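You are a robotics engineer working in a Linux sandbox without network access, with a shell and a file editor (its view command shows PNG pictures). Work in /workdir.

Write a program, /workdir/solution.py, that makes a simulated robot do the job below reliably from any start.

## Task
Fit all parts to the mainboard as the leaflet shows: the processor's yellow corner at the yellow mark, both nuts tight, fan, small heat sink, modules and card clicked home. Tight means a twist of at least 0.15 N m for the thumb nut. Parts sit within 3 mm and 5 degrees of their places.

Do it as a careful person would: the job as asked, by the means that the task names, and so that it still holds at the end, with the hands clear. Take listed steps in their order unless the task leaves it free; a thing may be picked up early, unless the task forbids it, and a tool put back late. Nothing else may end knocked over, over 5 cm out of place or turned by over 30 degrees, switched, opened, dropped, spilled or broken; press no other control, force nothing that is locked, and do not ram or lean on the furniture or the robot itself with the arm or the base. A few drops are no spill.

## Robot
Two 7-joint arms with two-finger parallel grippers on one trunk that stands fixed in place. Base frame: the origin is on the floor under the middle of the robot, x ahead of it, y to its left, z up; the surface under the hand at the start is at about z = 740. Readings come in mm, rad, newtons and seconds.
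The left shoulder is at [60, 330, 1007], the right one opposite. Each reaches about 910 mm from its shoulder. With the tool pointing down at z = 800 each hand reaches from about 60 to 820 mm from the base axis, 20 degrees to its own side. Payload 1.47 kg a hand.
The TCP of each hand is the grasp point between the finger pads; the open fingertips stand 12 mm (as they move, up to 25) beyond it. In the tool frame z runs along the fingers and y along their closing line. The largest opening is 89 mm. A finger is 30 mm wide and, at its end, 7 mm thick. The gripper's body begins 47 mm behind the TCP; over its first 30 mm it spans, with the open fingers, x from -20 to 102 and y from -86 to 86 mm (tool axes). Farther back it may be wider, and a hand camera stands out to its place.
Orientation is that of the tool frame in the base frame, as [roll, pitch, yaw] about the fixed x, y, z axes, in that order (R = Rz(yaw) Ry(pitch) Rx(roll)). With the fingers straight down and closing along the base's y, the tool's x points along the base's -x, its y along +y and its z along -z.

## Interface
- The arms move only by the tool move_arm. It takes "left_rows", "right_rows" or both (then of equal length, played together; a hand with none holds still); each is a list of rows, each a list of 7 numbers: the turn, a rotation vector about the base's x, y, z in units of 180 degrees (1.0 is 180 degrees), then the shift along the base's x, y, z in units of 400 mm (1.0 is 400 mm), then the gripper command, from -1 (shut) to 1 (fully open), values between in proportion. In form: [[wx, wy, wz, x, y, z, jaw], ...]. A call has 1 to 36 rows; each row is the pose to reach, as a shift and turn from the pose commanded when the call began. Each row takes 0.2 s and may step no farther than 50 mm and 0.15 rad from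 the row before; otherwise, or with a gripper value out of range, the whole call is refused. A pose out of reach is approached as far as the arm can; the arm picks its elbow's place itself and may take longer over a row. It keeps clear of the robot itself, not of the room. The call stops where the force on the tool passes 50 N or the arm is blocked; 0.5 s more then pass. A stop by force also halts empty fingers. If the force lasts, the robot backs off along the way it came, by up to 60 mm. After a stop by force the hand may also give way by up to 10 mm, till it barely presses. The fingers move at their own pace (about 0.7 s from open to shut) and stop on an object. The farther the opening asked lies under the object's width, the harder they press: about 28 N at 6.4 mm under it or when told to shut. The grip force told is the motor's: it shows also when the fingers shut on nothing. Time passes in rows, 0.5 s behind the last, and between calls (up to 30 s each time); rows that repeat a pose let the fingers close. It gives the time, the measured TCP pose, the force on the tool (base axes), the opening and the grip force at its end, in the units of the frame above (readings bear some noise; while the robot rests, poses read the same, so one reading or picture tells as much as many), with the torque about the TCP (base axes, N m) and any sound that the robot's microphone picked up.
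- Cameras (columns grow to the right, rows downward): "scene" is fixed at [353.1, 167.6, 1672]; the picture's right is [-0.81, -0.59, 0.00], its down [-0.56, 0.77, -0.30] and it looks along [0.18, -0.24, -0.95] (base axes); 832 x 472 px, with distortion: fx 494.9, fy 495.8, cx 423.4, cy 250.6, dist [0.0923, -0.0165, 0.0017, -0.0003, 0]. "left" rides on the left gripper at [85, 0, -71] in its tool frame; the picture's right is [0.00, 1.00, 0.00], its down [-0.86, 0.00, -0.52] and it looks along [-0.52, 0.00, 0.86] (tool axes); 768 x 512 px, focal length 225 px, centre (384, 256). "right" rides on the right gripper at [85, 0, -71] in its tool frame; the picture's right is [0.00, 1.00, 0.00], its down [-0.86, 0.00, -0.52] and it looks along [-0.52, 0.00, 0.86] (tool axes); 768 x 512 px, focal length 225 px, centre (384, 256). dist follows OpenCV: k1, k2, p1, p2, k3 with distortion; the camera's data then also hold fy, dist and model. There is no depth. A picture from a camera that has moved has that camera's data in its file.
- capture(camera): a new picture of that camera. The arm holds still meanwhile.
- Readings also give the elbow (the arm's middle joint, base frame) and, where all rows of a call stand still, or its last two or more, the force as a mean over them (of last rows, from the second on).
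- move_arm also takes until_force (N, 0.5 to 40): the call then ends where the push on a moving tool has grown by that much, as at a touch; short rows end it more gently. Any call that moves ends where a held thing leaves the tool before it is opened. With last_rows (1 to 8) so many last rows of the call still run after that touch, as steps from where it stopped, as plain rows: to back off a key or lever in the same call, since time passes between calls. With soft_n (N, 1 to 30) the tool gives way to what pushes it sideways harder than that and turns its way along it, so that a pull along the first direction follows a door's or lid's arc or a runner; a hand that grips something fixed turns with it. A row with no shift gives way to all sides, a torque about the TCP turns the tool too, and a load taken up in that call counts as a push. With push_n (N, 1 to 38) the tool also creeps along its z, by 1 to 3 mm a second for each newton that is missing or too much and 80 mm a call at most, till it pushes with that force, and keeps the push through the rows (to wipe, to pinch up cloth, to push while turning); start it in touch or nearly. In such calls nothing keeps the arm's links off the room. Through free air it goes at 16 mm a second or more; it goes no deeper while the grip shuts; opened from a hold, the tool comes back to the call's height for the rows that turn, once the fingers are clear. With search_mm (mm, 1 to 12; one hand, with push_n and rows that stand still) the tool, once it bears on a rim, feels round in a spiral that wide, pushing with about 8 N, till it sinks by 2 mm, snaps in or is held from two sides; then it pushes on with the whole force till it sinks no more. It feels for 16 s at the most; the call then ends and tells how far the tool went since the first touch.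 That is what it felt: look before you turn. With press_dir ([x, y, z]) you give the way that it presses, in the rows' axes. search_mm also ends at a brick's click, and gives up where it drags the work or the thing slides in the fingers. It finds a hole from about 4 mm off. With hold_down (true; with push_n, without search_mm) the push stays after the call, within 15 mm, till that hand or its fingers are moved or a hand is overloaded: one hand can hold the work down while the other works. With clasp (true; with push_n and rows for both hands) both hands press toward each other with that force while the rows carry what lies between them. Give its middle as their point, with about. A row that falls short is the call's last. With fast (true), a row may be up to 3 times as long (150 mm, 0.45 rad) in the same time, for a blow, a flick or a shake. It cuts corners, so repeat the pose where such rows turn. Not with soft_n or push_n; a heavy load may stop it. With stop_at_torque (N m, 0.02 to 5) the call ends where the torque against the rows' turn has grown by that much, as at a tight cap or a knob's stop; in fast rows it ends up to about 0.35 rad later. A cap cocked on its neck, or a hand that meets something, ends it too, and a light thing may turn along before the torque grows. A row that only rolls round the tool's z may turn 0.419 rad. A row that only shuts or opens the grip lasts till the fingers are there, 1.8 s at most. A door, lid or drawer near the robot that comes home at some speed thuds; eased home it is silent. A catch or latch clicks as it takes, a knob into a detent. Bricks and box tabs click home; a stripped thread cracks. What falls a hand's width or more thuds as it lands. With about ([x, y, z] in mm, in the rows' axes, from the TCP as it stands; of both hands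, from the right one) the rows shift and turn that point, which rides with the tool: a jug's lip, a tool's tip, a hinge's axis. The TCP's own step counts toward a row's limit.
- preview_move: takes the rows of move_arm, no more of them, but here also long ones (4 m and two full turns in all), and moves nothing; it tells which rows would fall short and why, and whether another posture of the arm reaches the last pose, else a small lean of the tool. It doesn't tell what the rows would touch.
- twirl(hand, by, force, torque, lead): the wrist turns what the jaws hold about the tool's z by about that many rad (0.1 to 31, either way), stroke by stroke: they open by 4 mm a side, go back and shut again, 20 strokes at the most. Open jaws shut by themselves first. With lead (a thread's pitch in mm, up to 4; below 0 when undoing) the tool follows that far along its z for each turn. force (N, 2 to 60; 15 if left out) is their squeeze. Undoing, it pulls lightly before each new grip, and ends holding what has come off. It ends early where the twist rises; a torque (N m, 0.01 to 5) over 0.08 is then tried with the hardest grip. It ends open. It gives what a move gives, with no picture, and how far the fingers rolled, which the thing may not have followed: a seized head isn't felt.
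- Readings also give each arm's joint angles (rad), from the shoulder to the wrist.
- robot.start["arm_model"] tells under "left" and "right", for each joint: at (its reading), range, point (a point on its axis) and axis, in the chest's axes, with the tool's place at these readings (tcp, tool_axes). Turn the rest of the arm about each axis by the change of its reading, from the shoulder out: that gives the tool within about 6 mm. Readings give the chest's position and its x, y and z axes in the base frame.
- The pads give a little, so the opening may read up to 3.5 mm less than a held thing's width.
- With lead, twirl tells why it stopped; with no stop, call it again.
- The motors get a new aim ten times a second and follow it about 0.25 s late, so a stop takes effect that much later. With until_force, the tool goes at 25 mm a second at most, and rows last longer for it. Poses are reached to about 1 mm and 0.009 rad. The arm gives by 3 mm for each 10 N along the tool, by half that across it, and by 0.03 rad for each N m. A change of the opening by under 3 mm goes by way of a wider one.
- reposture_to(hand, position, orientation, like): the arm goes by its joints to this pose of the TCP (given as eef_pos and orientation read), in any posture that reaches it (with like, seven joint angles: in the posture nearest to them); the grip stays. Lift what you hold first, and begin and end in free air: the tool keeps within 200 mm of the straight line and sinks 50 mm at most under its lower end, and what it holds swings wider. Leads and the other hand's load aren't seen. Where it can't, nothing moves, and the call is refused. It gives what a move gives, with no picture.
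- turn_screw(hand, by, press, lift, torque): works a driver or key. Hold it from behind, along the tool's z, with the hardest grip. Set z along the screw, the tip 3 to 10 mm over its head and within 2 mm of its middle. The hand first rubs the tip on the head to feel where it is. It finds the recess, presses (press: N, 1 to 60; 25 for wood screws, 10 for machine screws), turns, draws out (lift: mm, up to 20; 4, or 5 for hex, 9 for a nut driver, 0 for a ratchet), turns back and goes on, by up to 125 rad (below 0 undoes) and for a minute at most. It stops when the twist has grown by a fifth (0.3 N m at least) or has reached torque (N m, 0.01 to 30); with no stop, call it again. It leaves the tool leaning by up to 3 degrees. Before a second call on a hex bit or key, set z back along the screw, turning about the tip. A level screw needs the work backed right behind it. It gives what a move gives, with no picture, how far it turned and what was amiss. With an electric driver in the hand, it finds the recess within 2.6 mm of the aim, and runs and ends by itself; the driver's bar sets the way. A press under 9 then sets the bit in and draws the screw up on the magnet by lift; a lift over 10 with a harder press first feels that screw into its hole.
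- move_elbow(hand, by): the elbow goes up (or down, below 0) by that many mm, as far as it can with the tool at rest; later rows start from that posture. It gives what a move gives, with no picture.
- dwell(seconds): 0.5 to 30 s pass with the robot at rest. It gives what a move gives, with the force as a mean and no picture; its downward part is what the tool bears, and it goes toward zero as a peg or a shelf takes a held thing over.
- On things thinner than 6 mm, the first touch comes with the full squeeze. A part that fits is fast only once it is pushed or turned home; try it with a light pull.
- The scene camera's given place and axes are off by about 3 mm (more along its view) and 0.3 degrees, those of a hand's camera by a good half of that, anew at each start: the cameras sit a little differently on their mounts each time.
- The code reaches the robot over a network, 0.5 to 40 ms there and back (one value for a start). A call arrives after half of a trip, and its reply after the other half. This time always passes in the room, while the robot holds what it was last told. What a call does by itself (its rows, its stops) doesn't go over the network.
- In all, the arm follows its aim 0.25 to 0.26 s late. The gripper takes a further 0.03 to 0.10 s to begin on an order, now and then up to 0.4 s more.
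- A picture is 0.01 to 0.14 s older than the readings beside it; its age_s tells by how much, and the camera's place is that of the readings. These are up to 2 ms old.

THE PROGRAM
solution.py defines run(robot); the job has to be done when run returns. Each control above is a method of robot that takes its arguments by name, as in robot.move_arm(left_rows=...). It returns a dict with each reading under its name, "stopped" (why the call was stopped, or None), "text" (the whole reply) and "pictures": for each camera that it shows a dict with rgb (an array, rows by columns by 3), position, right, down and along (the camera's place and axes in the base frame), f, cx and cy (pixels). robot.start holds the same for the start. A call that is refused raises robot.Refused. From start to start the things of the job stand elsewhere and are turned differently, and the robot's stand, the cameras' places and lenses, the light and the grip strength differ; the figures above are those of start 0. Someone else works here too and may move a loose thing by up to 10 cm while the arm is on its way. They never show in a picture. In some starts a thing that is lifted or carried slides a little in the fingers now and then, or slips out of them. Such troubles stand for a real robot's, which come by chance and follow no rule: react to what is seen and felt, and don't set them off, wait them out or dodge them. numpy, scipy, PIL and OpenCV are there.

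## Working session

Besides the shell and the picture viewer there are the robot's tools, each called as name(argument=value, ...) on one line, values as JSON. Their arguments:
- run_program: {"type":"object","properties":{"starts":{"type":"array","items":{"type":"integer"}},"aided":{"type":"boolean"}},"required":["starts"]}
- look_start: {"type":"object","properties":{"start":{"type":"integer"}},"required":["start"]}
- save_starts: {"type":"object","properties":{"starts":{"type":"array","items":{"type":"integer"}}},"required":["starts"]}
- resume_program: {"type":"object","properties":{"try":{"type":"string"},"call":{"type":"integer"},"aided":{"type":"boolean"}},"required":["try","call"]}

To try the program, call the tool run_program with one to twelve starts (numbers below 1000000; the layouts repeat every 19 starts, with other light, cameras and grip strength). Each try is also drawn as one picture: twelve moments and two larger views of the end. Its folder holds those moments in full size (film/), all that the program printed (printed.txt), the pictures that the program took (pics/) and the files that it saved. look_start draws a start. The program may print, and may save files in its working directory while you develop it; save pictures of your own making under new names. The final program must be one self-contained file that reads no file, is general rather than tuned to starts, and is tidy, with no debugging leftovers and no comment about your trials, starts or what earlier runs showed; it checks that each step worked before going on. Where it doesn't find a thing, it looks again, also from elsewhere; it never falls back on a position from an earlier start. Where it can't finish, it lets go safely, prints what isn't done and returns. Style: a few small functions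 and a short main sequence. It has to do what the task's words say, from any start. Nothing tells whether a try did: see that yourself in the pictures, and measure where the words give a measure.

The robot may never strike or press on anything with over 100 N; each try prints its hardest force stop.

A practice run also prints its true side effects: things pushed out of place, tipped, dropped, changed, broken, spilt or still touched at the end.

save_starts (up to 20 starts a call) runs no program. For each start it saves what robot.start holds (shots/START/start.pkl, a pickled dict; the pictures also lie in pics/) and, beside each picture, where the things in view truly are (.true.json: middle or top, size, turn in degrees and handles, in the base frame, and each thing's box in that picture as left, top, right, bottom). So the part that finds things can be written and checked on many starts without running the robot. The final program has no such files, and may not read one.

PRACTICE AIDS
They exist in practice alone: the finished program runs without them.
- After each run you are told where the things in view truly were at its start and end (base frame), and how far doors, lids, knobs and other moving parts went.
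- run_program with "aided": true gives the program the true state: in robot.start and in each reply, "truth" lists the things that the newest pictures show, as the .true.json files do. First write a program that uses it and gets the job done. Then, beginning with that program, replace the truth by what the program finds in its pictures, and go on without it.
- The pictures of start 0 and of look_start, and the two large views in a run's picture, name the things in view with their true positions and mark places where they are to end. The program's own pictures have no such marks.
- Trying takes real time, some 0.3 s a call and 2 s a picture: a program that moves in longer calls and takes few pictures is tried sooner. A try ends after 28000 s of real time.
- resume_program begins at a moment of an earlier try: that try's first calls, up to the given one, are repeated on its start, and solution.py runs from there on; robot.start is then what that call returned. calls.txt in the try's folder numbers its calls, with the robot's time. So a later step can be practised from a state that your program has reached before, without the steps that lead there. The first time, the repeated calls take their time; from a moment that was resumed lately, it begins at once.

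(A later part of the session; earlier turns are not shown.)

```bash
cd /workdir; cat dev/slippy.py dev/dr.sh dev/ev.sh; dev/dr.sh 026 | head -120
```

```text
STARTS = {492.9: 0, 415.4: 1, 445.6: 2, 425.7: 3, 405.1: 4, 410.9: 5, 428.2: 6, 422.2: 7, 414.0: 8, 422.0: 9, 448.7: 10, 488.5: 11, 436.7: 12, 429.2: 13, 412.0: 14, 461.3: 15, 540.6: 16, 500.9: 17, 441.1: 18}
def which_start(robot):
    x, y, z = robot.start['left_eef_pos']
    return min(STARTS.items(), key=lambda kv: abs(kv[0] - x) + (kv[1] in (7, 9)) * (abs(z - {7: 1032.9, 9: 1018.5}.get(kv[1], z)) > 5))[1]

class Slippy:
    """Practice only: lets a carried part fall in a long move."""
    def __init__(s, robot, seed):
        s.more = 0; s.robot, s.armed, s.rng = robot, False, np.random.default_rng(seed)
    def __getattr__(s, n): return getattr(s.robot, n)
    def move_arm(s, **kw):
        key = 'left_rows' if 'left_rows' in kw else 'right_rows'; rows = kw[key]
        arm = [a for a in _T['bench'].arms if key.startswith(a.name)][0]
        if s.armed and arm.held and len(rows) >= 3 and len(kw) == 1:
            s.armed -= 1
        else:
            return s.robot.move_arm(**kw)
        if not s.armed:
            k = int(s.rng.integers(len(rows) // 4, len(rows))); n = min(len(rows), k + 6)
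            rows = [r[:6] + [min(1, (arm.span + 25) / 44.5 - 1)] if i >= k else r for i, r in enumerate(rows[:n])]
            note('RESULT induced', arm.held.name, k, len(kw[key]))
            s.robot.move_arm(**{key: rows}); _T['calls'] += 1
            rep = dict(s.robot.move_arm(**{key: [[0] * 6 + [-1]]}))
            rep['stopped'] = 'the held thing left the tool'
            if s.more: s.more -= 1; s.armed = int(s.rng.choice([2, 3]))
            return rep
        return s.robot.move_arm(**kw)


def drill(robot, names, tight=False, more=0):
    import traceback
    x = robot.start['left_eef_pos']; robot = Slippy(robot, int(sum(x) * 10) + int(robot.start['pictures']['scene']['rgb'][::9, ::9].sum()))
    bench = Bench(robot); _T['bench'] = bench
    bench.get_bearings()
    last = max(i for i, p in enumerate(bench.parts) if any(n in p.name for n in names))
    for part in bench.parts[:last + 1]:
        if any(n in part.name for n in names): robot.armed = int(robot.rng.choice([1, 2, 3], p=[0.2, 0.6, 0.2])); robot.more = more
        elif not tight and 'nut' in part.name: continue
        else: robot.armed = 0
        try:
            install(bench, part)
            if tight and 'second thumb' in part.name: tighten(bench, bench.parts[2:4])
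        except Exception as e:
            note('RESULT stopped', repr(e)[:80], traceback.format_exc() if not isinstance(e, Trouble) else '')
            for arm in bench.arms: clear_away(bench, arm)
    for arm in bench.arms: arm.park()
#!/bin/bash
# usage: dr.sh RUN: short course of each start of a drill
for d in $(ls -dv /workdir/runs/$1_start*); do echo -n "[${d##*start}] "; grep RESULT $d/log.txt | sed -n '/induced/,$p' | sed -E 's/ *RESULT //; s/ module//; s/clock //; s/video //; s/first /1/; s/second /2/; s/thumb //; s/ heat sink//' | awk '{ if ($1=="insert") printf "%s(%s) ", $2, substr($NF,1,1); else if ($1=="stopped") printf "<%s> ", $0; else if ($1=="induced") printf "| "; else if ($1=="lost") printf "L:%s ", $4; else if ($1=="found") printf "f "; else printf "%s ", $1 }'; echo; done
#!/bin/bash
# usage: ev.sh RUN pattern [starts]: events of a run
r=$1; p=$2; shift; shift
for d in $(ls -dv /workdir/runs/${r}_start*); do s=${d##*start}; if [ $# -gt 0 ] && [[ ! " $* " =~ " $s " ]]; then continue; fi
echo "== $s"; grep -n -E 'RESULT|^  plan' $d/log.txt | grep -E "$p" | sed -E 's/ *RESULT //; s/ thumb nut/ nut/; s/ heat sink//; s/clock //; s/ module//; s/slipped out of the fingers/slip/; s/truth-est/Δ/; s/ +/ /g' | cut -c1-170; done
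[184] | L:slipped <stopped Trouble('the cell cannot be found') > | L:slipped f L:missed f L:missed f L:missed f L:missed f L:missed f L:missed f <stopped Trouble('the left arm was stopped on its way') > 
[185] | L:slipped f L:slipped f L:missed f L:missed f | L:slipped f card(T) 
[186] | L:slipped f cell(F) | L:slipped f card(T) 
[187] | L:slipped f shove L:had f shove L:had f cell(F) | L:slipped f L:missed f L:missed f card(T) 
[188] | L:slipped f cell(F) | L:slipped f L:missed f L:missed f <stopped Trouble('the left arm was stopped on its way') > 
[189] | L:slipped <stopped Trouble('the cell cannot be found') > | L:slipped f card(T) 
[190] | L:slipped f | L:slipped f card(T) 
[191] | L:slipped f cell(F) | L:slipped f card(T) 
[192] | L:slipped f | L:slipped f L:missed f card(T) 
[193] | L:slipped <stopped Trouble('the cell cannot be found') > | L:slipped f L:missed f L:missed f untangle card(T) 
```

```bash
cd /workdir; cat src/e_tumble.py; cat dev/fv.py | head -40
```

```text
# ---------------------------------------------------------------- finding what has fallen

TURNS = Rotation.create_group("O").as_matrix()
ROUNDS = (80, 150, (6, 5, 4, 3, 3)), (30, 300, (4, 3, 2, 2, 1.5)), (12, 900, (2, 1.5, 1, 1, 0.7, 0.5))


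@functools.cache
def skin(shape):
    """Points spread over the outside of a shape, about its middle; and their faces."""
    dice, points, faces = np.random.default_rng(0), [], []
    for eye in 1e3 * unit(dice.normal(size=(200, 3))):
        rays = unit(shape.middle + dice.uniform(-0.5, 0.5, (400, 3)) * np.ptp(shape.corners) - eye)
        ranges, face = shape.cast(np.eye(4), eye, rays)
        hit = np.isfinite(ranges)
        points, faces = points + [eye + rays[hit] * ranges[hit, None]], faces + [face[hit]]
    order = dice.permutation(sum(map(len, faces)))
    return (np.vstack(points) - shape.middle)[order].astype(np.float32), np.hstack(faces)[order]


def usualness(image, plain):
    """How well a scene, rendered at half size and then lit like the picture, explains each pixel."""
    small, lit = cv2.pyrDown(image), plain.copy()
    for colour in (GREY, GREEN, BLACK, WHITE):
        here = (plain == colour).all(-1)
        trust = np.zeros(here.shape, np.float32)
        for _ in range(4):
            trust[here] = match(tones(small[here]), tones(lit[here])) ** 2 + 1e-3
            lit[here] = cv2.blur(trust[..., None] * small, (21, 21))[here] / cv2.blur(trust, (21, 21))[here, None]
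    seen, lit = tones(image), tones(lit).repeat(2, 0).repeat(2, 1)
    errors = np.min([np.square(seen - np.roll(lit, shift, (0, 1))) @ np.ones(3, np.float32)
                     for shift in itertools.product((-2, 0, 2), repeat=2)], 0)
    return 0.8 * np.exp(-12 * errors) + 0.6 * np.exp(-0.7 * errors)


def likelihoods(image, palette):
    """How well each colour, in shade, light or glare, explains each pixel.  Fins are told by their grain too."""
    seen, blurred = tones(image), tones(cv2.blur(image, (5, 5)))
    grain = cv2.blur(abs(cv2.Laplacian(cv2.GaussianBlur(seen[..., 0], (0, 0), 0.8), -1)), (3, 3))
    grain = 1 - np.exp(-np.square(grain / 0.05))
    ribbed = blurred, 0.3 + 2 * cv2.blur(grain, (7, 7)) ** 2
    textures = {SKY: (seen, 1 - 0.7 * grain), BLUE: ribbed, FINS: ribbed}
    fields = []
    for colour in palette.astype(np.float32):
        pixels, texture = textures.get(tuple(colour), (seen, 1))
        fields.append(texture * np.max([share * match(pixels, tones(light * colour + glare))
                                        for light, glare, share in ((0.85, 0, 1), (0.6, 0, 0.7), (0.85, 50, 0.7))], 0))
    return np.array(fields, np.float32)


def stripes(view):
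    """For each pixel, the normal of the plane in which the camera sees stripes run; and how plain they are."""
    level = np.log(view.image.mean(2) + 30)
    slope = cv2.Scharr(level, -1, 1, 0) + 1j * cv2.Scharr(level, -1, 0, 1)
    doubled = gaussian_filter(slope ** 2 / (abs(slope) ** 2 + 1), 3.5)
    across = np.exp(0.5j * np.angle(doubled))
    row, column = np.indices(level.shape)
    lever = (across.real * (view.centre[0] - column) + across.imag * (view.centre[1] - row)) / view.focal
    return unit(np.dstack([across.real, across.imag, lever])).astype(np.float32), abs(doubled).astype(np.float32) ** 2


class Witness:
    """For each pixel of a view: how much better each colour of a shape explains it than the known scene does."""

    def __init__(self, view, scene, shape):
        self.view, self.shape, size = view, shape, np.array(view.image.shape[:2]) // 2
        eye, rays = view.camera[:3, 3], view.rays(2 * np.indices(size)[::-1].reshape(2, -1).T + 0.5)
        ranges, plain = render(scene + view.hidden, eye, rays)
        self.spots = eye + rays * np.minimum(ranges, (TABLE_Z - eye[2]) / np.minimum(rays[:, 2], -0.01))[:, None]
        self.ranges, plain = ranges.reshape(size), plain.reshape(*size, 3).astype(np.float32)
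        self.free = cv2.erode((plain[..., 1] > 0).astype(np.uint8), np.ones((5, 5)), borderValue=0)
        palette, self.kinds = np.unique(shape.colours, axis=0, return_inverse=True)
        likely, usual = likelihoods(view.image, palette) + 0.05, usualness(view.image, plain) + 0.05
        self.fields = np.log(likely / usual)
        self.finned = (shape.colours == FINS).all(1)
        self.stripes = stripes(view) if self.finned.any() else None
        if shape.shiny:
            self.fields = np.maximum(self.fields, np.minimum(self.fields + 0.7, 0))
            self.fields -= 1.5 * cv2.blur(np.maximum(self.fields[0], 0), (81, 81))

    def odd_spots(self, area, dice):
        """Places in an area where the view shows the shape's colours but should not."""
        odds = cv2.blur(np.maximum(self.fields.max(0)[::2, ::2], 0) * self.free, (5, 5)).ravel().astype(float) ** 2
        odds = odds * ((self.spots[:, :2] > area[0]) & (self.spots[:, :2] < area[1])).all(1) + 1e-9
        return self.spots[dice.choice(len(odds), 5000, p=odds / odds.sum())]

    def dismiss(self, spot):
        """Stops speaking for a place where the shape turned out not to be."""
        pixels = np.indices(self.free.shape)[::-1].transpose(1, 2, 0) * 2
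        radius = 25 * self.view.focal / norm(spot - self.view.camera[:3, 3])
        self.free[norm(pixels - self.view.project(spot), axis=-1) < radius] = 0

    def support(self, turns, middles, detail):
        """How strongly the view speaks for each of many poses of the shape.  Shiny sides only mirror the ground."""
        points, faces = (values[:detail] for values in skin(self.shape))
        camera, normals = self.view.camera, self.shape.normals[faces].astype(np.float32)
        telling = np.clip(2 * turns[:, 2] @ normals.T - 0.3, 0, 1) if self.shape.shiny else 1
        turns = (camera[:3, :3].T @ turns).astype(np.float32)
        local = turns @ points.T + moved(inv(camera), middles)[..., None].astype(np.float32)
        ranges = norm(local, axis=1)
        facing = telling * np.maximum(-(turns @ normals.T * local).sum(1) / ranges, 0)
        column, row = (np.clip(self.view.focal * local[:, k] / np.maximum(local[:, 2], 1) + self.view.centre[k] + 0.5,
                               0, self.fields.shape[2 - k] - 1).astype(int) for k in (0, 1))
        coarse = row // 2, column // 2
        odds = self.fields[self.kinds[faces], row, column]
        if self.stripes:
            planes, plainness = (values[row, column] for values in self.stripes)
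            askew = np.square((planes * (np.cross(normals, (1, 0, 0)) @ turns.swapaxes(1, 2))).sum(2))
            odds += self.finned[faces] * plainness * (4 / (1 + 100 * askew) - 1)
        odds = np.where(ranges < self.ranges[coarse] + 3, odds, -0.4)
        return np.where(self.free[coarse], odds * facing, -0.2 * facing).mean(1)


def tumbled(shape, witnesses, depth, area, wobble=1):
    """The likeliest poses of a shape that lies any way up in an area; flat if wobble is 0."""
    dice, corners, size = np.random.default_rng(len(witnesses)), shape.corners - shape.middle, shape.high - shape.low
    corners = np.vstack([corners[ConvexHull(corners).vertices], skin(shape)[0][:40]])

    def merits(turns, middles, detail):
        middles[:, :2] = np.clip(middles[:, :2], *area)
        sunk = depth(corners @ turns.swapaxes(1, 2) + middles[:, None]).max(1)
        middles[:, 2] += sunk - np.clip(sunk, -0.5 - 2.5 * wobble, 0.5)
        return sum(witness.support(turns, middles, detail) for witness in witnesses) / len(witnesses)

    def scatter(count, spread):
        return Rotation.from_rotvec(dice.normal(size=(count, 3)) * spread).as_matrix()

    def survivors(turns, middles, scores, count):
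        """The best poses that lie apart, and the very best turned over in the ways that fill the same room."""
        chosen = []
        while len(chosen) < count and scores.max() > -np.inf:
            chosen.append(scores.argmax())
            offsets = (turns - turns[chosen[-1]]) * size / 2, (middles - middles[chosen[-1]])[..., None]
            scores = np.where(norm(np.concatenate(offsets, 2), axis=(1, 2)) < 10, -np.inf, scores)
        flips = turns[chosen[0]] @ TURNS[(abs(abs(TURNS) @ size - size) < 10).all(1)]
        return np.vstack([turns[chosen], flips]), middles[chosen + chosen[:1] * len(flips)]

    middles = np.vstack([witness.odd_spots(area, dice) for witness in witnesses])
    count = len(middles)
    turns = scatter(count, (0, 0, 9)) @ scatter(count, wobble * dice.choice([0.02, 0.4], (count, 1)))
    turns = turns @ dice.choice(TURNS, count)
    middles -= (turns @ dice.choice(skin(shape)[0], count)[..., None])[..., 0] * (1, 1, 0)
    middles[:, 2] -= (turns[:, 2] @ corners.T).min(1)
    scores = merits(turns, middles, 100)
    for count, detail, spreads in ROUNDS:
        turns, middles = survivors(turns, middles, scores, count)
        for spread in spreads:
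            steps = spread * np.tile(np.linspace(0, 1, 40) ** 0.7, len(turns))[:, None]
            swings = np.maximum(wobble, abs(turns[:, 2])) * 2 / np.hypot(np.roll(size, 1), np.roll(size, 2))
            turns = turns.repeat(40, 0) @ scatter(len(steps), steps * swings.repeat(40, 0))
            middles = middles.repeat(40, 0) + steps * dice.normal(size=(len(steps), 3))
            scores = merits(turns, middles, detail)
            best = scores.reshape(-1, 40).argmax(1) + np.arange(0, len(steps), 40)
            turns, middles, scores = turns[best], middles[best], scores[best]
    turns, middles = survivors(turns, middles, merits(turns, middles, 4000), 3)
    frames = np.tile(np.eye(4), (len(turns), 1, 1))
    frames[:, :3, :3], frames[:, :3, 3] = turns, middles - turns @ shape.middle
    return frames


def merit_of(frame, witnesses):
    return np.mean([w.support(frame[None, :3, :3], moved(frame, w.shape.middle[None]), 4000) for w in witnesses])


def plausible(shape, frame, views, scene, depth):
    """Whether a shape in a pose rests on something, stays above the table and shows enough of its edges."""
    points = moved(frame, skin(shape)[0][:1000] + shape.middle)
    shown = sum(len(visible_edges(shape, frame, view, scene).points) for view in views)
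    return depth(points).max() > -7 and points[:, 2].min() > TABLE_Z - 3.3 and shown > 60
"""fv.py RUN NAME st:line ...: the close views behind 'found' lines of the log, with the fit."""
exec(open('/workdir/dev/off.py').read())
import re
run=int(sys.argv[1]); name=[n for n in KIT if sys.argv[2] in n][0]; rows=[]; size=int(sys.argv[3]); pad=int(sys.argv[4])
for a in sys.argv[5:]:
    st,ln=map(int,a.split(':')); L=open(f'/workdir/runs/{run:03d}_start{st}/log.txt').read().split('\n')
    ids=[int(m[1]) for l in L[:ln] if (m:=re.search(r'look v(\d+)',l))][-3:]
    m=re.search(r'\[(.*?)\] yaw (\S+) tilt \[(.*?)\]',L[ln-1]); p=list(map(float,m[1].split()))
    try: f=known(V(run,st,ids[-1]+1))[name]
    except Exception: f=None
    if f is None or norm(f[:3,3]-p)>1: f=pose(*p,float(m[2]))@nudge(np.r_[0,0,0,list(map(float,m[3].split())),0])
    vs=[V(run,st,i) for i in ids]; im=np.hstack([overlay(KIT[name].shape,f,v,scene_of(v,name),size,pad) for v in vs]); cv2.putText(im,a,(2,12),0,0.45,(255,0,0)); rows.append(im)
n=max(1,1200//(3*size))
while len(rows)%n: rows.append(0*rows[0])
Image.fromarray(np.vstack([np.hstack(rows[i:i+n]) for i in range(0,len(rows),n)])).save('/tmp/o.png')
```

```bash
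cd /workdir; for s in 188 184; do echo == $s; n=$(grep -n 'stopped on its way' runs/026_start$s/log.txt | head -1 | cut -d: -f1); sed -n "$((n-22)),$((n+1))p" runs/026_start$s/log.txt | cut -c1-230; done
```

```text
== 188
  judge video card [632.  131.7 745.1] yaw -99.5 tilt [-90.    0.4] moved [ 0.3 -1.4  0.1  0.  -1.1  0. ] edges 0.42 like 0.53
  judge video card [631.8 132.2 747.4] yaw -71.5 tilt [ 28.6 111.1] moved [ 0.1 -0.9 -0.2  0.   0.6 -0. ] edges 0.71 like 0.74
  judge video card [632.9 132.1 749.5] yaw -96.6 tilt [  4.1 130.9] moved [-0.2  0.8  0.9  1.4  0.3  0.5] edges 0.72 like 0.74
  judge video card [632.9 132.1 749.5] yaw 83.4 tilt [  -4.1 -130.9] moved [ 0.3 -0.6  0.6 -1.5 -0.3 -1.5] edges 0.51 like 0.54
  judge video card [633.2 133.4 745.2] yaw 66.2 tilt [65.7 12.6] moved [ 0.7 -2.3 -1.9  8.7  2.7 -4.7] edges 0.37 like 0.65
  judge video card [692.  121.  744.3] yaw 84.1 tilt [-85.1   3.8] moved [ 0.1 -4.3 -2.8  0.9 -0.2 -0.5] edges 0.13 like 0.29
  judge video card [692.  120.9 744.3] yaw -95.9 tilt [85.1 -3.8] moved [-0.1 -0.2 -2.8 -0.9  0.2 -0.5] edges 0.19 like 0.43
  judge video card [632.8 132.  749.3] yaw 83.7 tilt [  -4.3 -130.4] moved [ 0.2 -5.1  0.8 -1.  -0.4  0.5] edges 0.50 like 0.54
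  judge video card [632.9 132.1 749.5] yaw -96.6 tilt [  4.1 130.9] moved [-0.2  0.8  0.9  1.4  0.3  0.5] edges 0.72 like 0.74
  judge video card [632.9 132.1 749.5] yaw -96.6 tilt [  4.1 130.9] moved [-0.5  0.4  0.6  0.4 -0.2  0.6] edges 0.72 like 0.74
  RESULT found video card [631.8 132.2 747.4] yaw -71.5 tilt [ 28.6 111.1] 0.84  truth-est [ 0.4  0.1 -1.1] yaw 80.0 tilt 95
  ===== video card
  plan video card 43.6 [l 17.1 w23 tip [ 4.5  2.  32.6] tilt 20 st 580 tw -71] [r 12.2 w2 tip [18.8  0.  57.9] tilt 40 st 631 tw 84]
  #401 744s l cross n33  at [661.4 105.4 816.9] e [ 0.9 -1.8  1.8] [ 0.1 -0.  -0.1] f [ 0.1 -0.  -0.2] w 33.9 q7 -1.10 tw -69 st 588  
  #403 look v067
  judge video card [631.7 131.8 747.7] yaw 48.1 tilt [87.2 24.7] moved [-0.3  0.2 -0.1 -0.3  0.1 -0.2] edges 0.55 like 0.87
      truth-est [ 0.6  0.4 -1.5] yaw 80.0 tilt 95
  #404 746s l take n2  at [661.7 113.9 797.3] e [0.4 0.1 0.6] [-0.2  0.1 -0.1] f [-0.6 -0.5  0. ] w 33.9 q7 -1.09 tw -70 st 583  
  #405 749s l take n8 {'until_force': 5} at [664.6 120.9 777.2] e [ 1.7 -1.2  4. ] [-0.2  0.1 -0.1] f [-0.3  0.7  1.5] w 33.9 q7 -1.09 tw -71 st 582  stopped in row 8 (left hand): the force on the tool changed 
  #406 749s l take n1  at [663.7 121.  776.6] e [ 0.8 -1.1  3.4] [ 0.2  0.1 -0.1] f [-0.1 -0.5  5.3] w 33.9 q7 -1.09 tw -70 st 580  
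  #408 752s l take n1  at [662.2 121.2 773.9] e [-1.5  0.2 -2.7] [-0.   0.1 -0. ] f [ 0.1 -0.1  0.6] w 0.0 q7 -1.08 tw -70 st 578  
  #409 753s l take n2  at [663.5 120.1 777.7] e [ 1.7  0.9 -1.9] [-0.  -0.1  0. ] f [ 0.4 -0.7 -0.1] w 0.0 q7 -1.09 tw -70 st 580  stopped in row 2 (left hand): the held thing left the tool; 
  RESULT stopped Trouble('the left arm was stopped on its way') 
  #411 758s l cross n22  at [400.7 320.6 962.3] e [0.7 0.6 2.3] [0.  0.3 0.2] f [ 0.1 -0.   0.1] w 0.0 q7 0.05 tw -0 st 332  
== 184
  judge video card [549.7 111.1 744.7] yaw 109.5 tilt [-81.4 -45.5] moved [-0.1 -1.3 -0.1  0.   1.8 -0. ] edges 0.38 like 0.52
  judge video card [549.7 110.1 747.8] yaw 1.4 tilt [ 89.6 -10.2] moved [ 0.4 -0.2  0.9 -0.  -1.1  0. ] edges 0.58 like 0.70
  judge video card [550.3 110.7 743.4] yaw -12.3 tilt [83.3  0.3] moved [ 0.6  0.2  0.4  2.6  0.1 -1.4] edges 0.75 like 0.71
  judge video card [554.5 112.  757.1] yaw 13.0 tilt [ 24.7 -29.4] moved [-0.3  1.8  1.4  0.4  1.9  0.5] edges 0.22 like 0.37
  judge video card [548.7 108.9 746.3] yaw 2.8 tilt [ 27.9 -17.2] moved [-2.  -3.5 -1.8  0.4 -1.4 -7.5] edges 0.28 like 0.45
  judge video card [537.3  50.3 750. ] yaw 178.0 tilt [  -9.8 -127.7] moved [ 0.5 -1.4 -4.   3.9 -0.4  0.4] edges 0.15 like 0.31
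  judge video card [537.4  50.4 750.4] yaw -5.7 tilt [  6.1 130.4] moved [-0.6 -2.8 -3.9 -3.4  0.3  0.7] edges 0.22 like 0.44
  judge video card [550.2 110.8 743.4] yaw 168.1 tilt [-83.3   0. ] moved [-0.6 -4.9  0.4 -2.6 -0.1 -1.3] edges 0.53 like 0.53
  judge video card [550.3 110.7 743.4] yaw -12.3 tilt [83.3  0.3] moved [ 0.6  0.2  0.4  2.6  0.1 -1.4] edges 0.75 like 0.71
  judge video card [550.4 110.7 743.3] yaw -13.2 tilt [83.1  1. ] moved [ 1.7 -0.4  0.4  1.3 -1.6 -1.9] edges 0.74 like 0.71
  RESULT found video card [550.3 110.7 743.4] yaw -12.3 tilt [83.3  0.3] 0.68  truth-est [-0.2 -1.  -0.5] yaw -12.0 tilt 85
  ===== video card
  plan video card 40.2 [l 19.0 w23 tip [-23.7   1.9  32.6] tilt 21 st 534 tw 10] [r 7.2 w6 tip [18.  -2.3 31.2] tilt 0 st 547 tw -61]
  #677 1525s l cross n20  at [545.6  85.9 813.3] e [ 0.2 -0.8 -1. ] [-0.2  0.1 -0.2] f [-0.7 -0.5 -0.5] w 34.0 q7 0.07 tw 9 st 551  
  #679 look v147
  judge video card [550.1 110.8 743.5] yaw -3.6 tilt [83.3 -6.1] moved [-0.2  0.1 -0.   0.2  0.8  1. ] edges 0.72 like 0.82
      truth-est [-0.4 -1.  -0.6] yaw -12.0 tilt 85
  #680 1527s l take n2  at [537.1  85.7 795.7] e [-0.5 -0.1  0.1] [ 0.2 -0.2  0.1] f [ 0.3 -0.6 -0.6] w 34.0 q7 0.08 tw 10 st 539  
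  #681 1530s l take n8 {'until_force': 5} at [529.9  84.9 775.4] e [0.8 0.1 3.3] [0.2 0.2 0.2] f [-0.2 -0.5 -0.1] w 34.0 q7 0.08 tw 11 st 529  stopped in row 8 (left hand): the force on the tool changed 
  #682 1530s l take n1  at [530.4  84.7 775. ] e [ 1.3 -0.1  2.9] [-0.   0.1 -0. ] f [-1.8  1.1  5.8] w 34.0 q7 0.08 tw 11 st 529  
  #683 1532s l take n1  at [530.6  84.4 774.1] e [ 0.2 -0.3 -0.9] [-0.  -0.1 -0.1] f [0.  0.3 4.7] w 0.0 q7 0.08 tw 11 st 530  
  #684 1533s l take n2  at [531.9  85.1 777.1] e [-0.6  0.3 -3.2] [-0.  -0.2 -0.1] f [ 1.   0.3 -0.2] w 0.0 q7 0.08 tw 11 st 532  stopped in row 2 (left hand): the held thing left the tool; 
  RESULT stopped Trouble('the left arm was stopped on its way') 
  #686 1537s l cross n13  at [399.1 321.6 959.4] e [-0.9  1.6 -0.6] [-0.   0.  -0.1] f [0.1 0.1 0. ] w 0.0 q7 0.07 tw -0 st 330  
```

```bash
cd /workdir; dev/ev.sh 026 'card' 184 187 188 192 193
```

```text
== 184
909: plan video card 6.8 [l 2.9 w6 tip [ 0. -2.3 26.2] tilt 2 st 394 tw 34] [l 3.9 w6 tip [ 0. -2.3 26.2] tilt 0 st 597 tw -60]
922:induced video card 11 19
925:lost the video card slip
965:found video card [580.4 99.4 741.1] yaw -28.0 tilt [61.6 6.6] 0.86 Δ [-0.2 -1.1 -0.9] yaw -22.0 tilt 65
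967: plan video card 36.2 [l 13.6 w26 tip [-0. -8.3 32.6] tilt 28 st 513 tw 80] [r 8.0 w2 tip [-0. 0. 51.] tilt 0 st 560 tw -59]
979:lost the fingers missed the video card
1015:found video card [580.2 99.3 742. ] yaw -28.1 tilt [64.3 6.8] 0.83 Δ [ 0.1 -0.5 -0.4] yaw -21.0 tilt 65
1017: plan video card 36.5 [l 13.9 w26 tip [-0. -8.3 32.6] tilt 26 st 510 tw -99] [r 8.0 w2 tip [-0. 0. 51.] tilt 0 st 560 tw -59]
1027:lost the fingers missed the video card
1063:found video card [579.9 99. 742.3] yaw -28.3 tilt [65.1 6.9] 0.85 Δ [ 0.5 -1.1 -0.3] yaw -21.0 tilt 65
1065: plan video card 38.7 [r 15.5 w26 tip [ 0. 1.9 28.4] tilt 6 st 604 tw -31] [l 9.2 w2 tip [-0. 0. 53.5] tilt 0 st 602 tw -60]
1085:lost the fingers missed the video card
1128:found video card [561.1 109. 742.5] yaw -25.0 tilt [69.1 10.7] 0.82 Δ [-0. -1.4 -1.4] yaw -14.0 tilt 73
1130: plan video card 35.9 [l 9.2 w26 tip [-0. -9.5 30.3] tilt 4 st 498 tw -77] [r 12.7 w2 tip [30.1 0. 60.7] tilt 50 st 474 tw 79]
1140:lost the fingers missed the video card
1176:found video card [560.4 109.7 742.7] yaw -25.9 tilt [71.8 11.6] 0.81 Δ [-0.4 -0.7 -0.3] yaw -13.0 tilt 73
1178: plan video card 36.8 [l 17.6 w26 tip [ 0. 1.9 10.3] tilt 5 st 495 tw 103] [r 4.8 w6 tip [-0. -2.3 34.2] tilt 0 st 556 tw -59]
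1198:lost the fingers missed the video card
1234:found video card [550.2 110.7 743.7] yaw -13.3 tilt [83.8 1. ] 0.66 Δ [-0.1 -1. -0.6] yaw -12.0 tilt 85
1236: plan video card 35.8 [l 11.7 w26 tip [-0. -6.3 32.1] tilt 4 st 474 tw 108] [r 9.0 w2 tip [-0. 0. 53.5] tilt 0 st 560 tw -59]
1247:lost the fingers missed the video card
1283:found video card [550.3 110.7 743.4] yaw -12.3 tilt [83.3 0.3] 0.68 Δ [-0.2 -1. -0.5] yaw -12.0 tilt 85
1285: plan video card 40.2 [l 19.0 w23 tip [-23.7 1.9 32.6] tilt 21 st 534 tw 10] [r 7.2 w6 tip [18. -2.3 31.2] tilt 0 st 547 tw -61]
== 187
628: plan video card 6.8 [l 2.8 w6 tip [ 0. -2.3 26.2] tilt 2 st 386 tw 25] [l 3.9 w6 tip [ 0. -2.3 26.2] tilt 0 st 602 tw -67]
641:induced video card 6 19
645:lost the video card slip
687:found video card [506.4 112.5 759. ] yaw 82.7 tilt [ 35.2 -111.2] 0.80 Δ [-0.9 -0.1 -0.9] yaw -54.0 tilt 101
689: plan video card 35.5 [l 12.5 w26 tip [-0. -4.4 33.1] tilt 14 st 395 tw 55] [r 9.0 w2 tip [-0. 0. 51.] tilt 0 st 621 tw 124]
700:lost the fingers missed the video card
742:found video card [506.8 112.2 760. ] yaw 87.1 tilt [ 32.2 -114.5] 0.78 Δ [-1.3 -0.8 -1.5] yaw -54.0 tilt 101
744: plan video card 36.9 [l 12.5 w26 tip [-0. -6.3 32.1] tilt 22 st 344 tw 80] [r 9.2 w2 tip [-0. 0. 53.5] tilt 0 st 621 tw -56]
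755:lost the fingers missed the video card
797:found video card [507.8 112.7 759.3] yaw 84.2 tilt [ 33.7 -112.9] 0.76 Δ [-1.1 -0.6 -1. ] yaw -55.0 tilt 101
799: plan video card 37.0 [l 15.8 w58 tip [-22.5 -1.8 29.2] tilt 10 st 376 tw -19] [r 7.2 w6 tip [ 5.5 -2.3 27.8] tilt 20 st 566 tw -69]
877:insert video card [0.3 0.2 0.2] True
== 188
465: plan video card 25.7 [l 8.0 w6 tip [ 0.4 -2.3 32.2] tilt 50 st 318 tw 67] [l 17.6 w6 tip [ 0.4 -2.3 32.2] tilt 50 st 647 tw -102]
480:induced video card 14 26
484:lost the video card slip
522:found video card [625.5 134.3 757. ] yaw -100.6 tilt [ 0.7 142. ] 1.02 Δ [ 1.4 0.2 -0.4] yaw 79.0 tilt 107
524: plan video card 36.6 [l 10.4 w26 tip [-0. -6.3 33.2] tilt 5 st 575 tw 7] [r 12.2 w2 tip [18.8 0. 57.9] tilt 40 st 629 tw 84]
534:lost the fingers missed the video card
571:found video card [628. 133.3 748.1] yaw -94.5 tilt [ 6.5 124.2] 0.86 Δ [ 1.3 0. -0.8] yaw 80.0 tilt 95
573: plan video card 39.6 [l 13.4 w26 tip [ 0. -2. 32.3] tilt 20 st 471 tw 11] [r 12.2 w2 tip [18.8 0. 57.9] tilt 40 st 631 tw 84]
583:lost the fingers missed the video card
619:found video card [631.8 132.2 747.4] yaw -71.5 tilt [ 28.6 111.1] 0.84 Δ [ 0.4 0.1 -1.1] yaw 80.0 tilt 95
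621: plan video card 43.6 [l 17.1 w23 tip [ 4.5 2. 32.6] tilt 20 st 580 tw -71] [r 12.2 w2 tip [18.8 0. 57.9] tilt 40 st 631 tw 84]
== 192
361: plan video card 7.0 [l 3.1 w6 tip [ 0. -2.3 26.2] tilt 2 st 433 tw 28] [l 3.9 w6 tip [ 0. -2.3 26.2] tilt 0 st 602 tw -62]
372:induced video card 17 18
375:lost the video card slip
410:found video card [642.5 -28.7 757.5] yaw 88.7 tilt [ -0.1 -143.3] 1.36 Δ [ 0.7 -0.6 -0.9] yaw -91.0 tilt 107
412: plan video card 32.9 [r 9.8 w26 tip [ 0. 5.5 34.2] tilt 6 st 631 tw 26] [l 8.2 w2 tip [-0. 0. 51.] tilt 0 st 606 tw -62]
422:lost the fingers missed the video card
456:found video card [643.2 -28.2 757.2] yaw 88.2 tilt [ -0. 143.] 1.42 Δ [ 1. 0.1 -0.8] yaw -92.0 tilt 107
458: plan video card 35.0 [l 13.5 w26 tip [-0. -7.9 35.6] tilt 25 st 548 tw 41] [r 7.5 w2 tip [-0. 0. 48.5] tilt 0 st 576 tw -58]
533:insert video card [-0.3 0.1 -2.1] True
== 193
805: plan video card 8.1 [r 3.6 w6 tip [ 0. -2.3 26.2] tilt 2 st 529 tw 47] [r 4.5 w6 tip [ 0. -2.3 26.2] tilt 0 st 603 tw 118]
816:induced video card 9 18
820:lost the video card slip
856:found video card [638.7 21.5 753.5] yaw 176.0 tilt [ -32.1 -113.2] 1.08 Δ [ 0.3 0.2 -1.1] yaw -40.0 tilt 98
858: plan video card 33.1 [l 10.0 w26 tip [ 0. 5.5 34.2] tilt 6 st 561 tw 76] [r 8.2 w2 tip [-0. 0. 51.] tilt 0 st 608 tw -63]
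868:lost the fingers missed the video card
904:found video card [640. 20.5 753.6] yaw 174.8 tilt [ -31.1 -114.1] 1.09 Δ [ 1. 1.2 -1.1] yaw -40.0 tilt 98
906: plan video card 33.9 [l 10.8 w26 tip [ 0. 5.5 34.2] tilt 6 st 563 tw -104] [r 8.2 w2 tip [-0. 0. 51.] tilt 0 st 607 tw -62]
916:lost the fingers missed the video card
952:found video card [640.9 20.9 753.4] yaw 174.3 tilt [ -30.7 -114.5] 1.06 Δ [ 0.1 0.8 -1. ] yaw -40.0 tilt 98
954: plan video card 34.7 [l 12.5 w23 tip [12. 2.1 32.6] tilt 9 st 589 tw -21] [r 8.2 w6 tip [-24. -2.3 26.2] tilt 0 st 614 tw -61]
1031:insert video card [0.3 0.7 0.3] True
```

```bash
cd /workdir; for s in 184 187 188 192 193; do echo == $s; sed -n '/induced video/,$p' runs/026_start$s/log.txt | grep -E ' take |plan ' | sed -E 's/at \[[^]]*\] //; s/q7.*st [0-9]+//; s/\{.until_force.: 5\}//' | cut -c1-150; done
```

```text
== 184
  plan video card 36.2 [l 13.6 w26 tip [-0.  -8.3 32.6] tilt 28 st 513 tw 80] [r 8.0 w2 tip [-0.  0. 51.] tilt 0 st 560 tw -59]
  #496 1132s l take n2  e [ 0.1  0.7 -0. ] [ 0.1 -0.1  0.1] f [-0.3 -0.1 -0.2] w 36.6   
  #497 1134s l take n8  e [1.2 3.7 7. ] [ 0.2 -0.1  0.2] f [-0.8  0.9  0.7] w 36.6   stopped in row 7 (left hand): the force on the tool changed 
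  plan video card 36.5 [l 13.9 w26 tip [-0.  -8.3 32.6] tilt 26 st 510 tw -99] [r 8.0 w2 tip [-0.  0. 51.] tilt 0 st 560 tw -59]
  #522 1193s l take n2  e [-0.2 -0.2 -0.5] [-0.   0.1  0.1] f [-1.1 -0.2 -0.4] w 36.6   
  #523 1196s l take n8  e [2.7 2.7 6.8] [0.1 0.1 0. ] f [0.5 0.7 0.7] w 36.6   stopped in row 8 (left hand): the force on the tool changed 
  plan video card 38.7 [r 15.5 w26 tip [ 0.   1.9 28.4] tilt 6 st 604 tw -31] [l 9.2 w2 tip [-0.   0.  53.5] tilt 0 st 602 tw -60]
  #549 1256s r take n2  e [ 0.4 -0.2 -0.8] [ 0.1 -0.2 -0. ] f [0.  0.4 0.6] w 37.0   
  #550 1258s r take n8  e [-0.1 -0.4  2.4] [-0.1 -0.   0.1] f [ 0.1 -0.4  3.6] w 37.0   
  #551 1259s r take n1  e [-0.1 -0.1  3.4] [-0.2 -0.   0.1] f [-0.4 -0.2  5.6] w 37.4   
  #553 1261s r take n1  e [-0.3 -0.2 -4.3] [ 0.2  0.2 -0. ] f [ 0.  -0.   0.1] w 0.0   
  #554 1262s r take n2  e [ 0.4 -0.1 -0.1] [-0. -0. -0.] f [ 0.  -0.7  0.4] w 0.0   
  #555 1264s r take n1  e [ 0.2 -0.1 -0. ] [-0. -0. -0.] f [0.2 0.  0.1] w 36.8   
  #556 1265s r take n3  e [-0.4 -0.4  0.4] [-0.   0.1  0.1] f [ 0.2  0.2 -0.6] w 36.8   
  #557 1266s r take n1  e [0.1 0.9 0.2] [-0.   0.1  0.1] f [ 0.4  0.  -0. ] w 0.0   
  #558 1267s r take n2  e [ 0.2  0.3 -0. ] [-0.   0.1  0. ] f [ 0.3 -0.1 -0.9] w 0.0   
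  #559 1268s r take n1  e [ 0.2  0.2 -0. ] [-0.  0.  0.] f [-0.2 -0.1  0. ] w 36.9   
  plan video card 35.9 [l 9.2 w26 tip [-0.  -9.5 30.3] tilt 4 st 498 tw -77] [r 12.7 w2 tip [30.1  0.  60.7] tilt 50 st 474 tw 79]
  #590 1338s l take n2  e [-0.6  0.7 -0.9] [-0.1  0.1  0.2] f [-0.8  0.1  0.1] w 36.6   
  #591 1340s l take n8  e [ 1.3 -0.3 13.3] [0.4 0.  0.1] f [-0.9  0.1  2. ] w 36.6   stopped in row 6 (left hand): the force on the tool changed 
  plan video card 36.8 [l 17.6 w26 tip [ 0.   1.9 10.3] tilt 5 st 495 tw 103] [r 4.8 w6 tip [-0.  -2.3 34.2] tilt 0 st 556 tw -59]
  #617 1401s l take n2  e [ 0.5 -0.1  0.8] [-0.   0.2 -0. ] f [ 0.6 -0.3 -0.3] w 36.9   
  #618 1403s l take n8  e [ 0.4 -1.2  2.8] [-0.3 -0.3  0. ] f [ 1.7 -1.2  4.1] w 36.9   
  #619 1404s l take n1  e [ 0.7 -1.2  2.4] [ 0.  -0.2  0. ] f [-0.9 -0.1  8. ] w 37.5   
  #620 1405s l take n1  e [-0.4  1.  -2.4] [ 0.4  0.3 -0.3] f [0.4 0.1 4.4] w 0.0   
  #622 1407s l take n2  e [-0.7  0.9 -3.4] [ 0.1  0.4 -0. ] f [-0.1 -0.1 -0.1] w 0.0   
  #623 1408s l take n1  e [0. 0. 0.] [0. 0. 0.] f [-0.1 -0.1 -0.1] w 36.8   
  #624 1409s l take n2  e [0.2 0.7 0.9] [ 0.   0.1 -0.1] f [ 0.2 -0.3 -0.1] w 36.8   
  #625 1410s l take n1  e [0.2 0.1 1.2] [-0.1  0.  -0.2] f [ 0.4 -0.2  2. ] w 36.8   
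  #626 1411s l take n1  e [-1.   0.2  0.1] [ 0.1  0.  -0.1] f [0.1 0.1 0.5] w 0.1   
  #627 1412s l take n2  e [0.1 0.1 0.3] [-0.1  0.  -0.1] f [-0.1 -0.6 -0.1] w 0.1   
  #628 1413s l take n1  e [0.1 0.1 0.1] [-0.  0. -0.] f [0.  0.1 0. ] w 37.0   
  plan video card 35.8 [l 11.7 w26 tip [-0.  -6.3 32.1] tilt 4 st 474 tw 108] [r 9.0 w2 tip [-0.   0.  53.5] tilt 0 st 560 tw -59]
  #653 1466s l take n2  e [-0.2  1.2  0.8] [ 0.1  0.2 -0.2] f [ 0.  -0.2  0.1] w 37.0   
  #654 1468s l take n8  e [ 0.6 -0.8  8. ] [-0.1  0.1 -0.2] f [-1.5  1.9  1.3] w 37.0   stopped in row 7 (left hand): the force on the tool changed 
  plan video card 40.2 [l 19.0 w23 tip [-23.7   1.9  32.6] tilt 21 st 534 tw 10] [r 7.2 w6 tip [18.  -2.3 31.2] tilt 0 st 547 tw -61]
  #680 1527s l take n2  e [-0.5 -0.1  0.1] [ 0.2 -0.2  0.1] f [ 0.3 -0.6 -0.6] w 34.0   
  #681 1530s l take n8  e [0.8 0.1 3.3] [0.2 0.2 0.2] f [-0.2 -0.5 -0.1] w 34.0   stopped in row 8 (left hand): the force on the tool changed 
  #682 1530s l take n1  e [ 1.3 -0.1  2.9] [-0.   0.1 -0. ] f [-1.8  1.1  5.8] w 34.0   
  #683 1532s l take n1  e [ 0.2 -0.3 -0.9] [-0.  -0.1 -0.1] f [0.  0.3 4.7] w 0.0   
  #684 1533s l take n2  e [-0.6  0.3 -3.2] [-0.  -0.2 -0.1] f [ 1.   0.3 -0.2] w 0.0   stopped in row 2 (left hand): the held thing left the tool; 
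== 187
  plan video card 35.5 [l 12.5 w26 tip [-0.  -4.4 33.1] tilt 14 st 395 tw 55] [r 9.0 w2 tip [-0.  0. 51.] tilt 0 st 621 tw 124]
  #406 873s l take n2  e [0.3 0.  0.3] [-0.3 -0.2 -0. ] f [-0.6  0.3  0. ] w 36.7   
  #407 875s l take n8  e [ 1.1  1.9 10.1] [-0.6  0.  -0. ] f [-0.1  0.6  2. ] w 36.7   stopped in row 7 (left hand): the force on the tool changed 
  plan video card 36.9 [l 12.5 w26 tip [-0.  -6.3 32.1] tilt 22 st 344 tw 80] [r 9.2 w2 tip [-0.   0.  53.5] tilt 0 st 621 tw -56]
  #439 938s l take n2  e [-0.6 -0.6  0.6] [-0.1 -0.  -0.1] f [-0.8  0.3  0. ] w 36.7   
  #440 940s l take n8  e [-2.1 -1.4  7.1] [-0.1 -0.  -0.1] f [-0.5 -1.3  0.7] w 36.7   stopped in row 7 (left hand): the force on the tool changed 
  plan video card 37.0 [l 15.8 w58 tip [-22.5  -1.8  29.2] tilt 10 st 376 tw -19] [r 7.2 w6 tip [ 5.5 -2.3 27.8] tilt 20 st 566 tw -69]
  #472 1006s l take n2  e [-0.  -0.5  0. ] [ 0.1  0.2 -0.1] f [-1.  -0.7  1.1] w 70.1   
  #473 1008s l take n8  e [ 1.  -0.1  0.7] [ 0.1  0.2 -0.1] f [0.7 0.5 0.6] w 70.1   
  #474 1008s l take n1  e [ 0.  -0.5 -0.1] [ 0.1  0.1 -0. ] f [-0.2 -0.2  1.6] w 70.1   
  #475 1010s l take n1  e [-0.1 -0.1 -0. ] [ 0.   0.1 -0. ] f [ 0.   0.1 -0. ] w 58.0   
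  #486 1030s r take n2  e [-0.2  0.   0.7] [0.1 0.1 0. ] f [0.  0.1 0.2] w 16.7   
  #487 1032s r take n8  e [-0.6  0.5 -0.6] [0.1 0.1 0.1] f [ 0.1 -0.7  0.1] w 16.7   
  #488 1033s r take n1  e [-0.3  0.1 -0.6] [ 0.3  0.  -0. ] f [ 0.5 -0.4 -0. ] w 5.7   
== 188
  plan video card 36.6 [l 10.4 w26 tip [-0.  -6.3 33.2] tilt 5 st 575 tw 7] [r 12.2 w2 tip [18.8  0.  57.9] tilt 40 st 629 tw 84]
  #348 604s l take n2  e [-1.1 -0.   1.5] [-0.   0.  -0.1] f [-0.2 -0.1  0. ] w 36.8   
  #349 606s l take n8  e [1.6 0.7 8.2] [-0.1  0.3 -0.1] f [-0.1  0.5  0.3] w 36.8   stopped in row 8 (left hand): the force on the tool changed 
  plan video card 39.6 [l 13.4 w26 tip [ 0.  -2.  32.3] tilt 20 st 471 tw 11] [r 12.2 w2 tip [18.8  0.  57.9] tilt 40 st 631 tw 84]
  #377 675s l take n2  e [0.4 1.4 0.3] [ 0.   0.  -0.1] f [ 0.4 -1.   0.6] w 36.8   
  #378 677s l take n8  e [ 1.  -2.   7.1] [-0.2  0.4 -0.1] f [-0.5  0.2  0.5] w 36.8   stopped in row 8 (left hand): the force on the tool changed 
  plan video card 43.6 [l 17.1 w23 tip [ 4.5  2.  32.6] tilt 20 st 580 tw -71] [r 12.2 w2 tip [18.8  0.  57.9] tilt 40 st 631 tw 84]
  #404 746s l take n2  e [0.4 0.1 0.6] [-0.2  0.1 -0.1] f [-0.6 -0.5  0. ] w 33.9   
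  #405 749s l take n8  e [ 1.7 -1.2  4. ] [-0.2  0.1 -0.1] f [-0.3  0.7  1.5] w 33.9   stopped in row 8 (left hand): the force on the tool changed 
  #406 749s l take n1  e [ 0.8 -1.1  3.4] [ 0.2  0.1 -0.1] f [-0.1 -0.5  5.3] w 33.9   
  #408 752s l take n1  e [-1.5  0.2 -2.7] [-0.   0.1 -0. ] f [ 0.1 -0.1  0.6] w 0.0   
  #409 753s l take n2  e [ 1.7  0.9 -1.9] [-0.  -0.1  0. ] f [ 0.4 -0.7 -0.1] w 0.0   stopped in row 2 (left hand): the held thing left the tool; 
== 192
  plan video card 32.9 [r 9.8 w26 tip [ 0.   5.5 34.2] tilt 6 st 631 tw 26] [l 8.2 w2 tip [-0.  0. 51.] tilt 0 st 606 tw -62]
  #259 483s r take n2  e [ 0.8 -0.8  0.1] [ 0.1 -0.1  0.2] f [ 0.  -0.7  0.4] w 36.8   
  #260 485s r take n8  e [1.6 0.1 7.6] [ 0.1 -0.1  0.2] f [-0.1 -0.3  1.6] w 36.8   stopped in row 8 (right hand): the force on the tool changed
  plan video card 35.0 [l 13.5 w26 tip [-0.  -7.9 35.6] tilt 25 st 548 tw 41] [r 7.5 w2 tip [-0.   0.  48.5] tilt 0 st 576 tw -58]
  #286 553s l take n2  e [-0.2  0.6 -0.5] [-0.   0.2  0.4] f [0.3 0.4 0.9] w 37.0   
  #288 556s l take n8  e [-0.4 -0.9  2.1] [-0.1  0.3  0.5] f [ 0.  -0.2  2.6] w 37.0   
  #289 557s l take n1  e [-0.1 -1.5  3.1] [-0.1  0.3  0.2] f [ 0.  -0.3  4. ] w 37.3   
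  #290 558s l take n1  e [1.  0.5 0.8] [ 0.1  0.  -0.1] f [ 1.  -0.4  4.6] w 26.2   
  #300 575s r take n2  e [-0.8  0.8  0.3] [ 0.2  0.1 -0.2] f [-0.4  0.1  0.2] w 12.7   
  #301 577s r take n8  e [-0.4 -0.6 -0.1] [ 0.2  0.1 -0.2] f [-0.6  0.2  0.3] w 12.7   
  #302 578s r take n1  e [-0.2 -0.4  0. ] [ 0.1  0.1 -0.2] f [ 0.  -0.  -0.1] w 1.5   
== 193
  plan video card 33.1 [l 10.0 w26 tip [ 0.   5.5 34.2] tilt 6 st 561 tw 76] [r 8.2 w2 tip [-0.  0. 51.] tilt 0 st 608 tw -63]
  #440 1021s l take n2  e [-0.3  0.4 -1.5] [0.1 0.1 0. ] f [-0.2 -0.5 -0.7] w 36.9   
  #441 1023s l take n8  e [ 0.1 -0.5  8.2] [-0.   0.1  0. ] f [0.2 0.8 0.5] w 36.9   stopped in row 8 (left hand): the force on the tool changed 
  plan video card 33.9 [l 10.8 w26 tip [ 0.   5.5 34.2] tilt 6 st 563 tw -104] [r 8.2 w2 tip [-0.  0. 51.] tilt 0 st 607 tw -62]
  #466 1083s l take n2  e [ 0.3 -0.5 -1. ] [ 0.1 -0.   0.1] f [ 0.1 -1.1 -0.1] w 36.9   
  #467 1085s l take n8  e [-0.1  0.5  8.3] [ 0.2 -0.   0.1] f [-0.2  0.2  0.4] w 36.9   stopped in row 7 (left hand): the force on the tool changed 
  plan video card 34.7 [l 12.5 w23 tip [12.   2.1 32.6] tilt 9 st 589 tw -21] [r 8.2 w6 tip [-24.   -2.3  26.2] tilt 0 st 614 tw -61]
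  #493 1142s l take n2  e [ 0.   0.5 -0.9] [-0.   0.2 -0.2] f [-0.4  0.2 -1.1] w 34.1   
  #494 1144s l take n8  e [ 1.7 -0.5  2.6] [-0.1  0.2  0.3] f [-0.2  0.6  3.1] w 34.1   
  #495 1145s l take n1  e [ 1.3 -0.4  2.5] [0.  0.3 0. ] f [ 2.4 -0.7  6.6] w 34.1   
  #496 1146s l take n1  e [ 0.6 -0.2  2.3] [ 0.1 -0.  -0.1] f [0.4 0.9 6.8] w 24.5   
  #507 1170s r take n2  e [-0.4 -1.1 -0.7] [-0.4  0.2 -0.1] f [0.9 0.4 0.8] w 16.8   
  #508 1172s r take n8  e [1.3 0.7 0.5] [ 0.2  0.4 -0.1] f [ 0.3 -0.9 -0.1] w 16.8   
  #509 1173s r take n1  e [0.3 0.3 0.7] [ 0.1  0.3 -0. ] f [0.  0.1 0.7] w 16.8   
  #510 1174s r take n1  e [0.3 0.1 0.4] [-0.   0.1  0.2] f [0.3 0.1 0.1] w 5.9   
```

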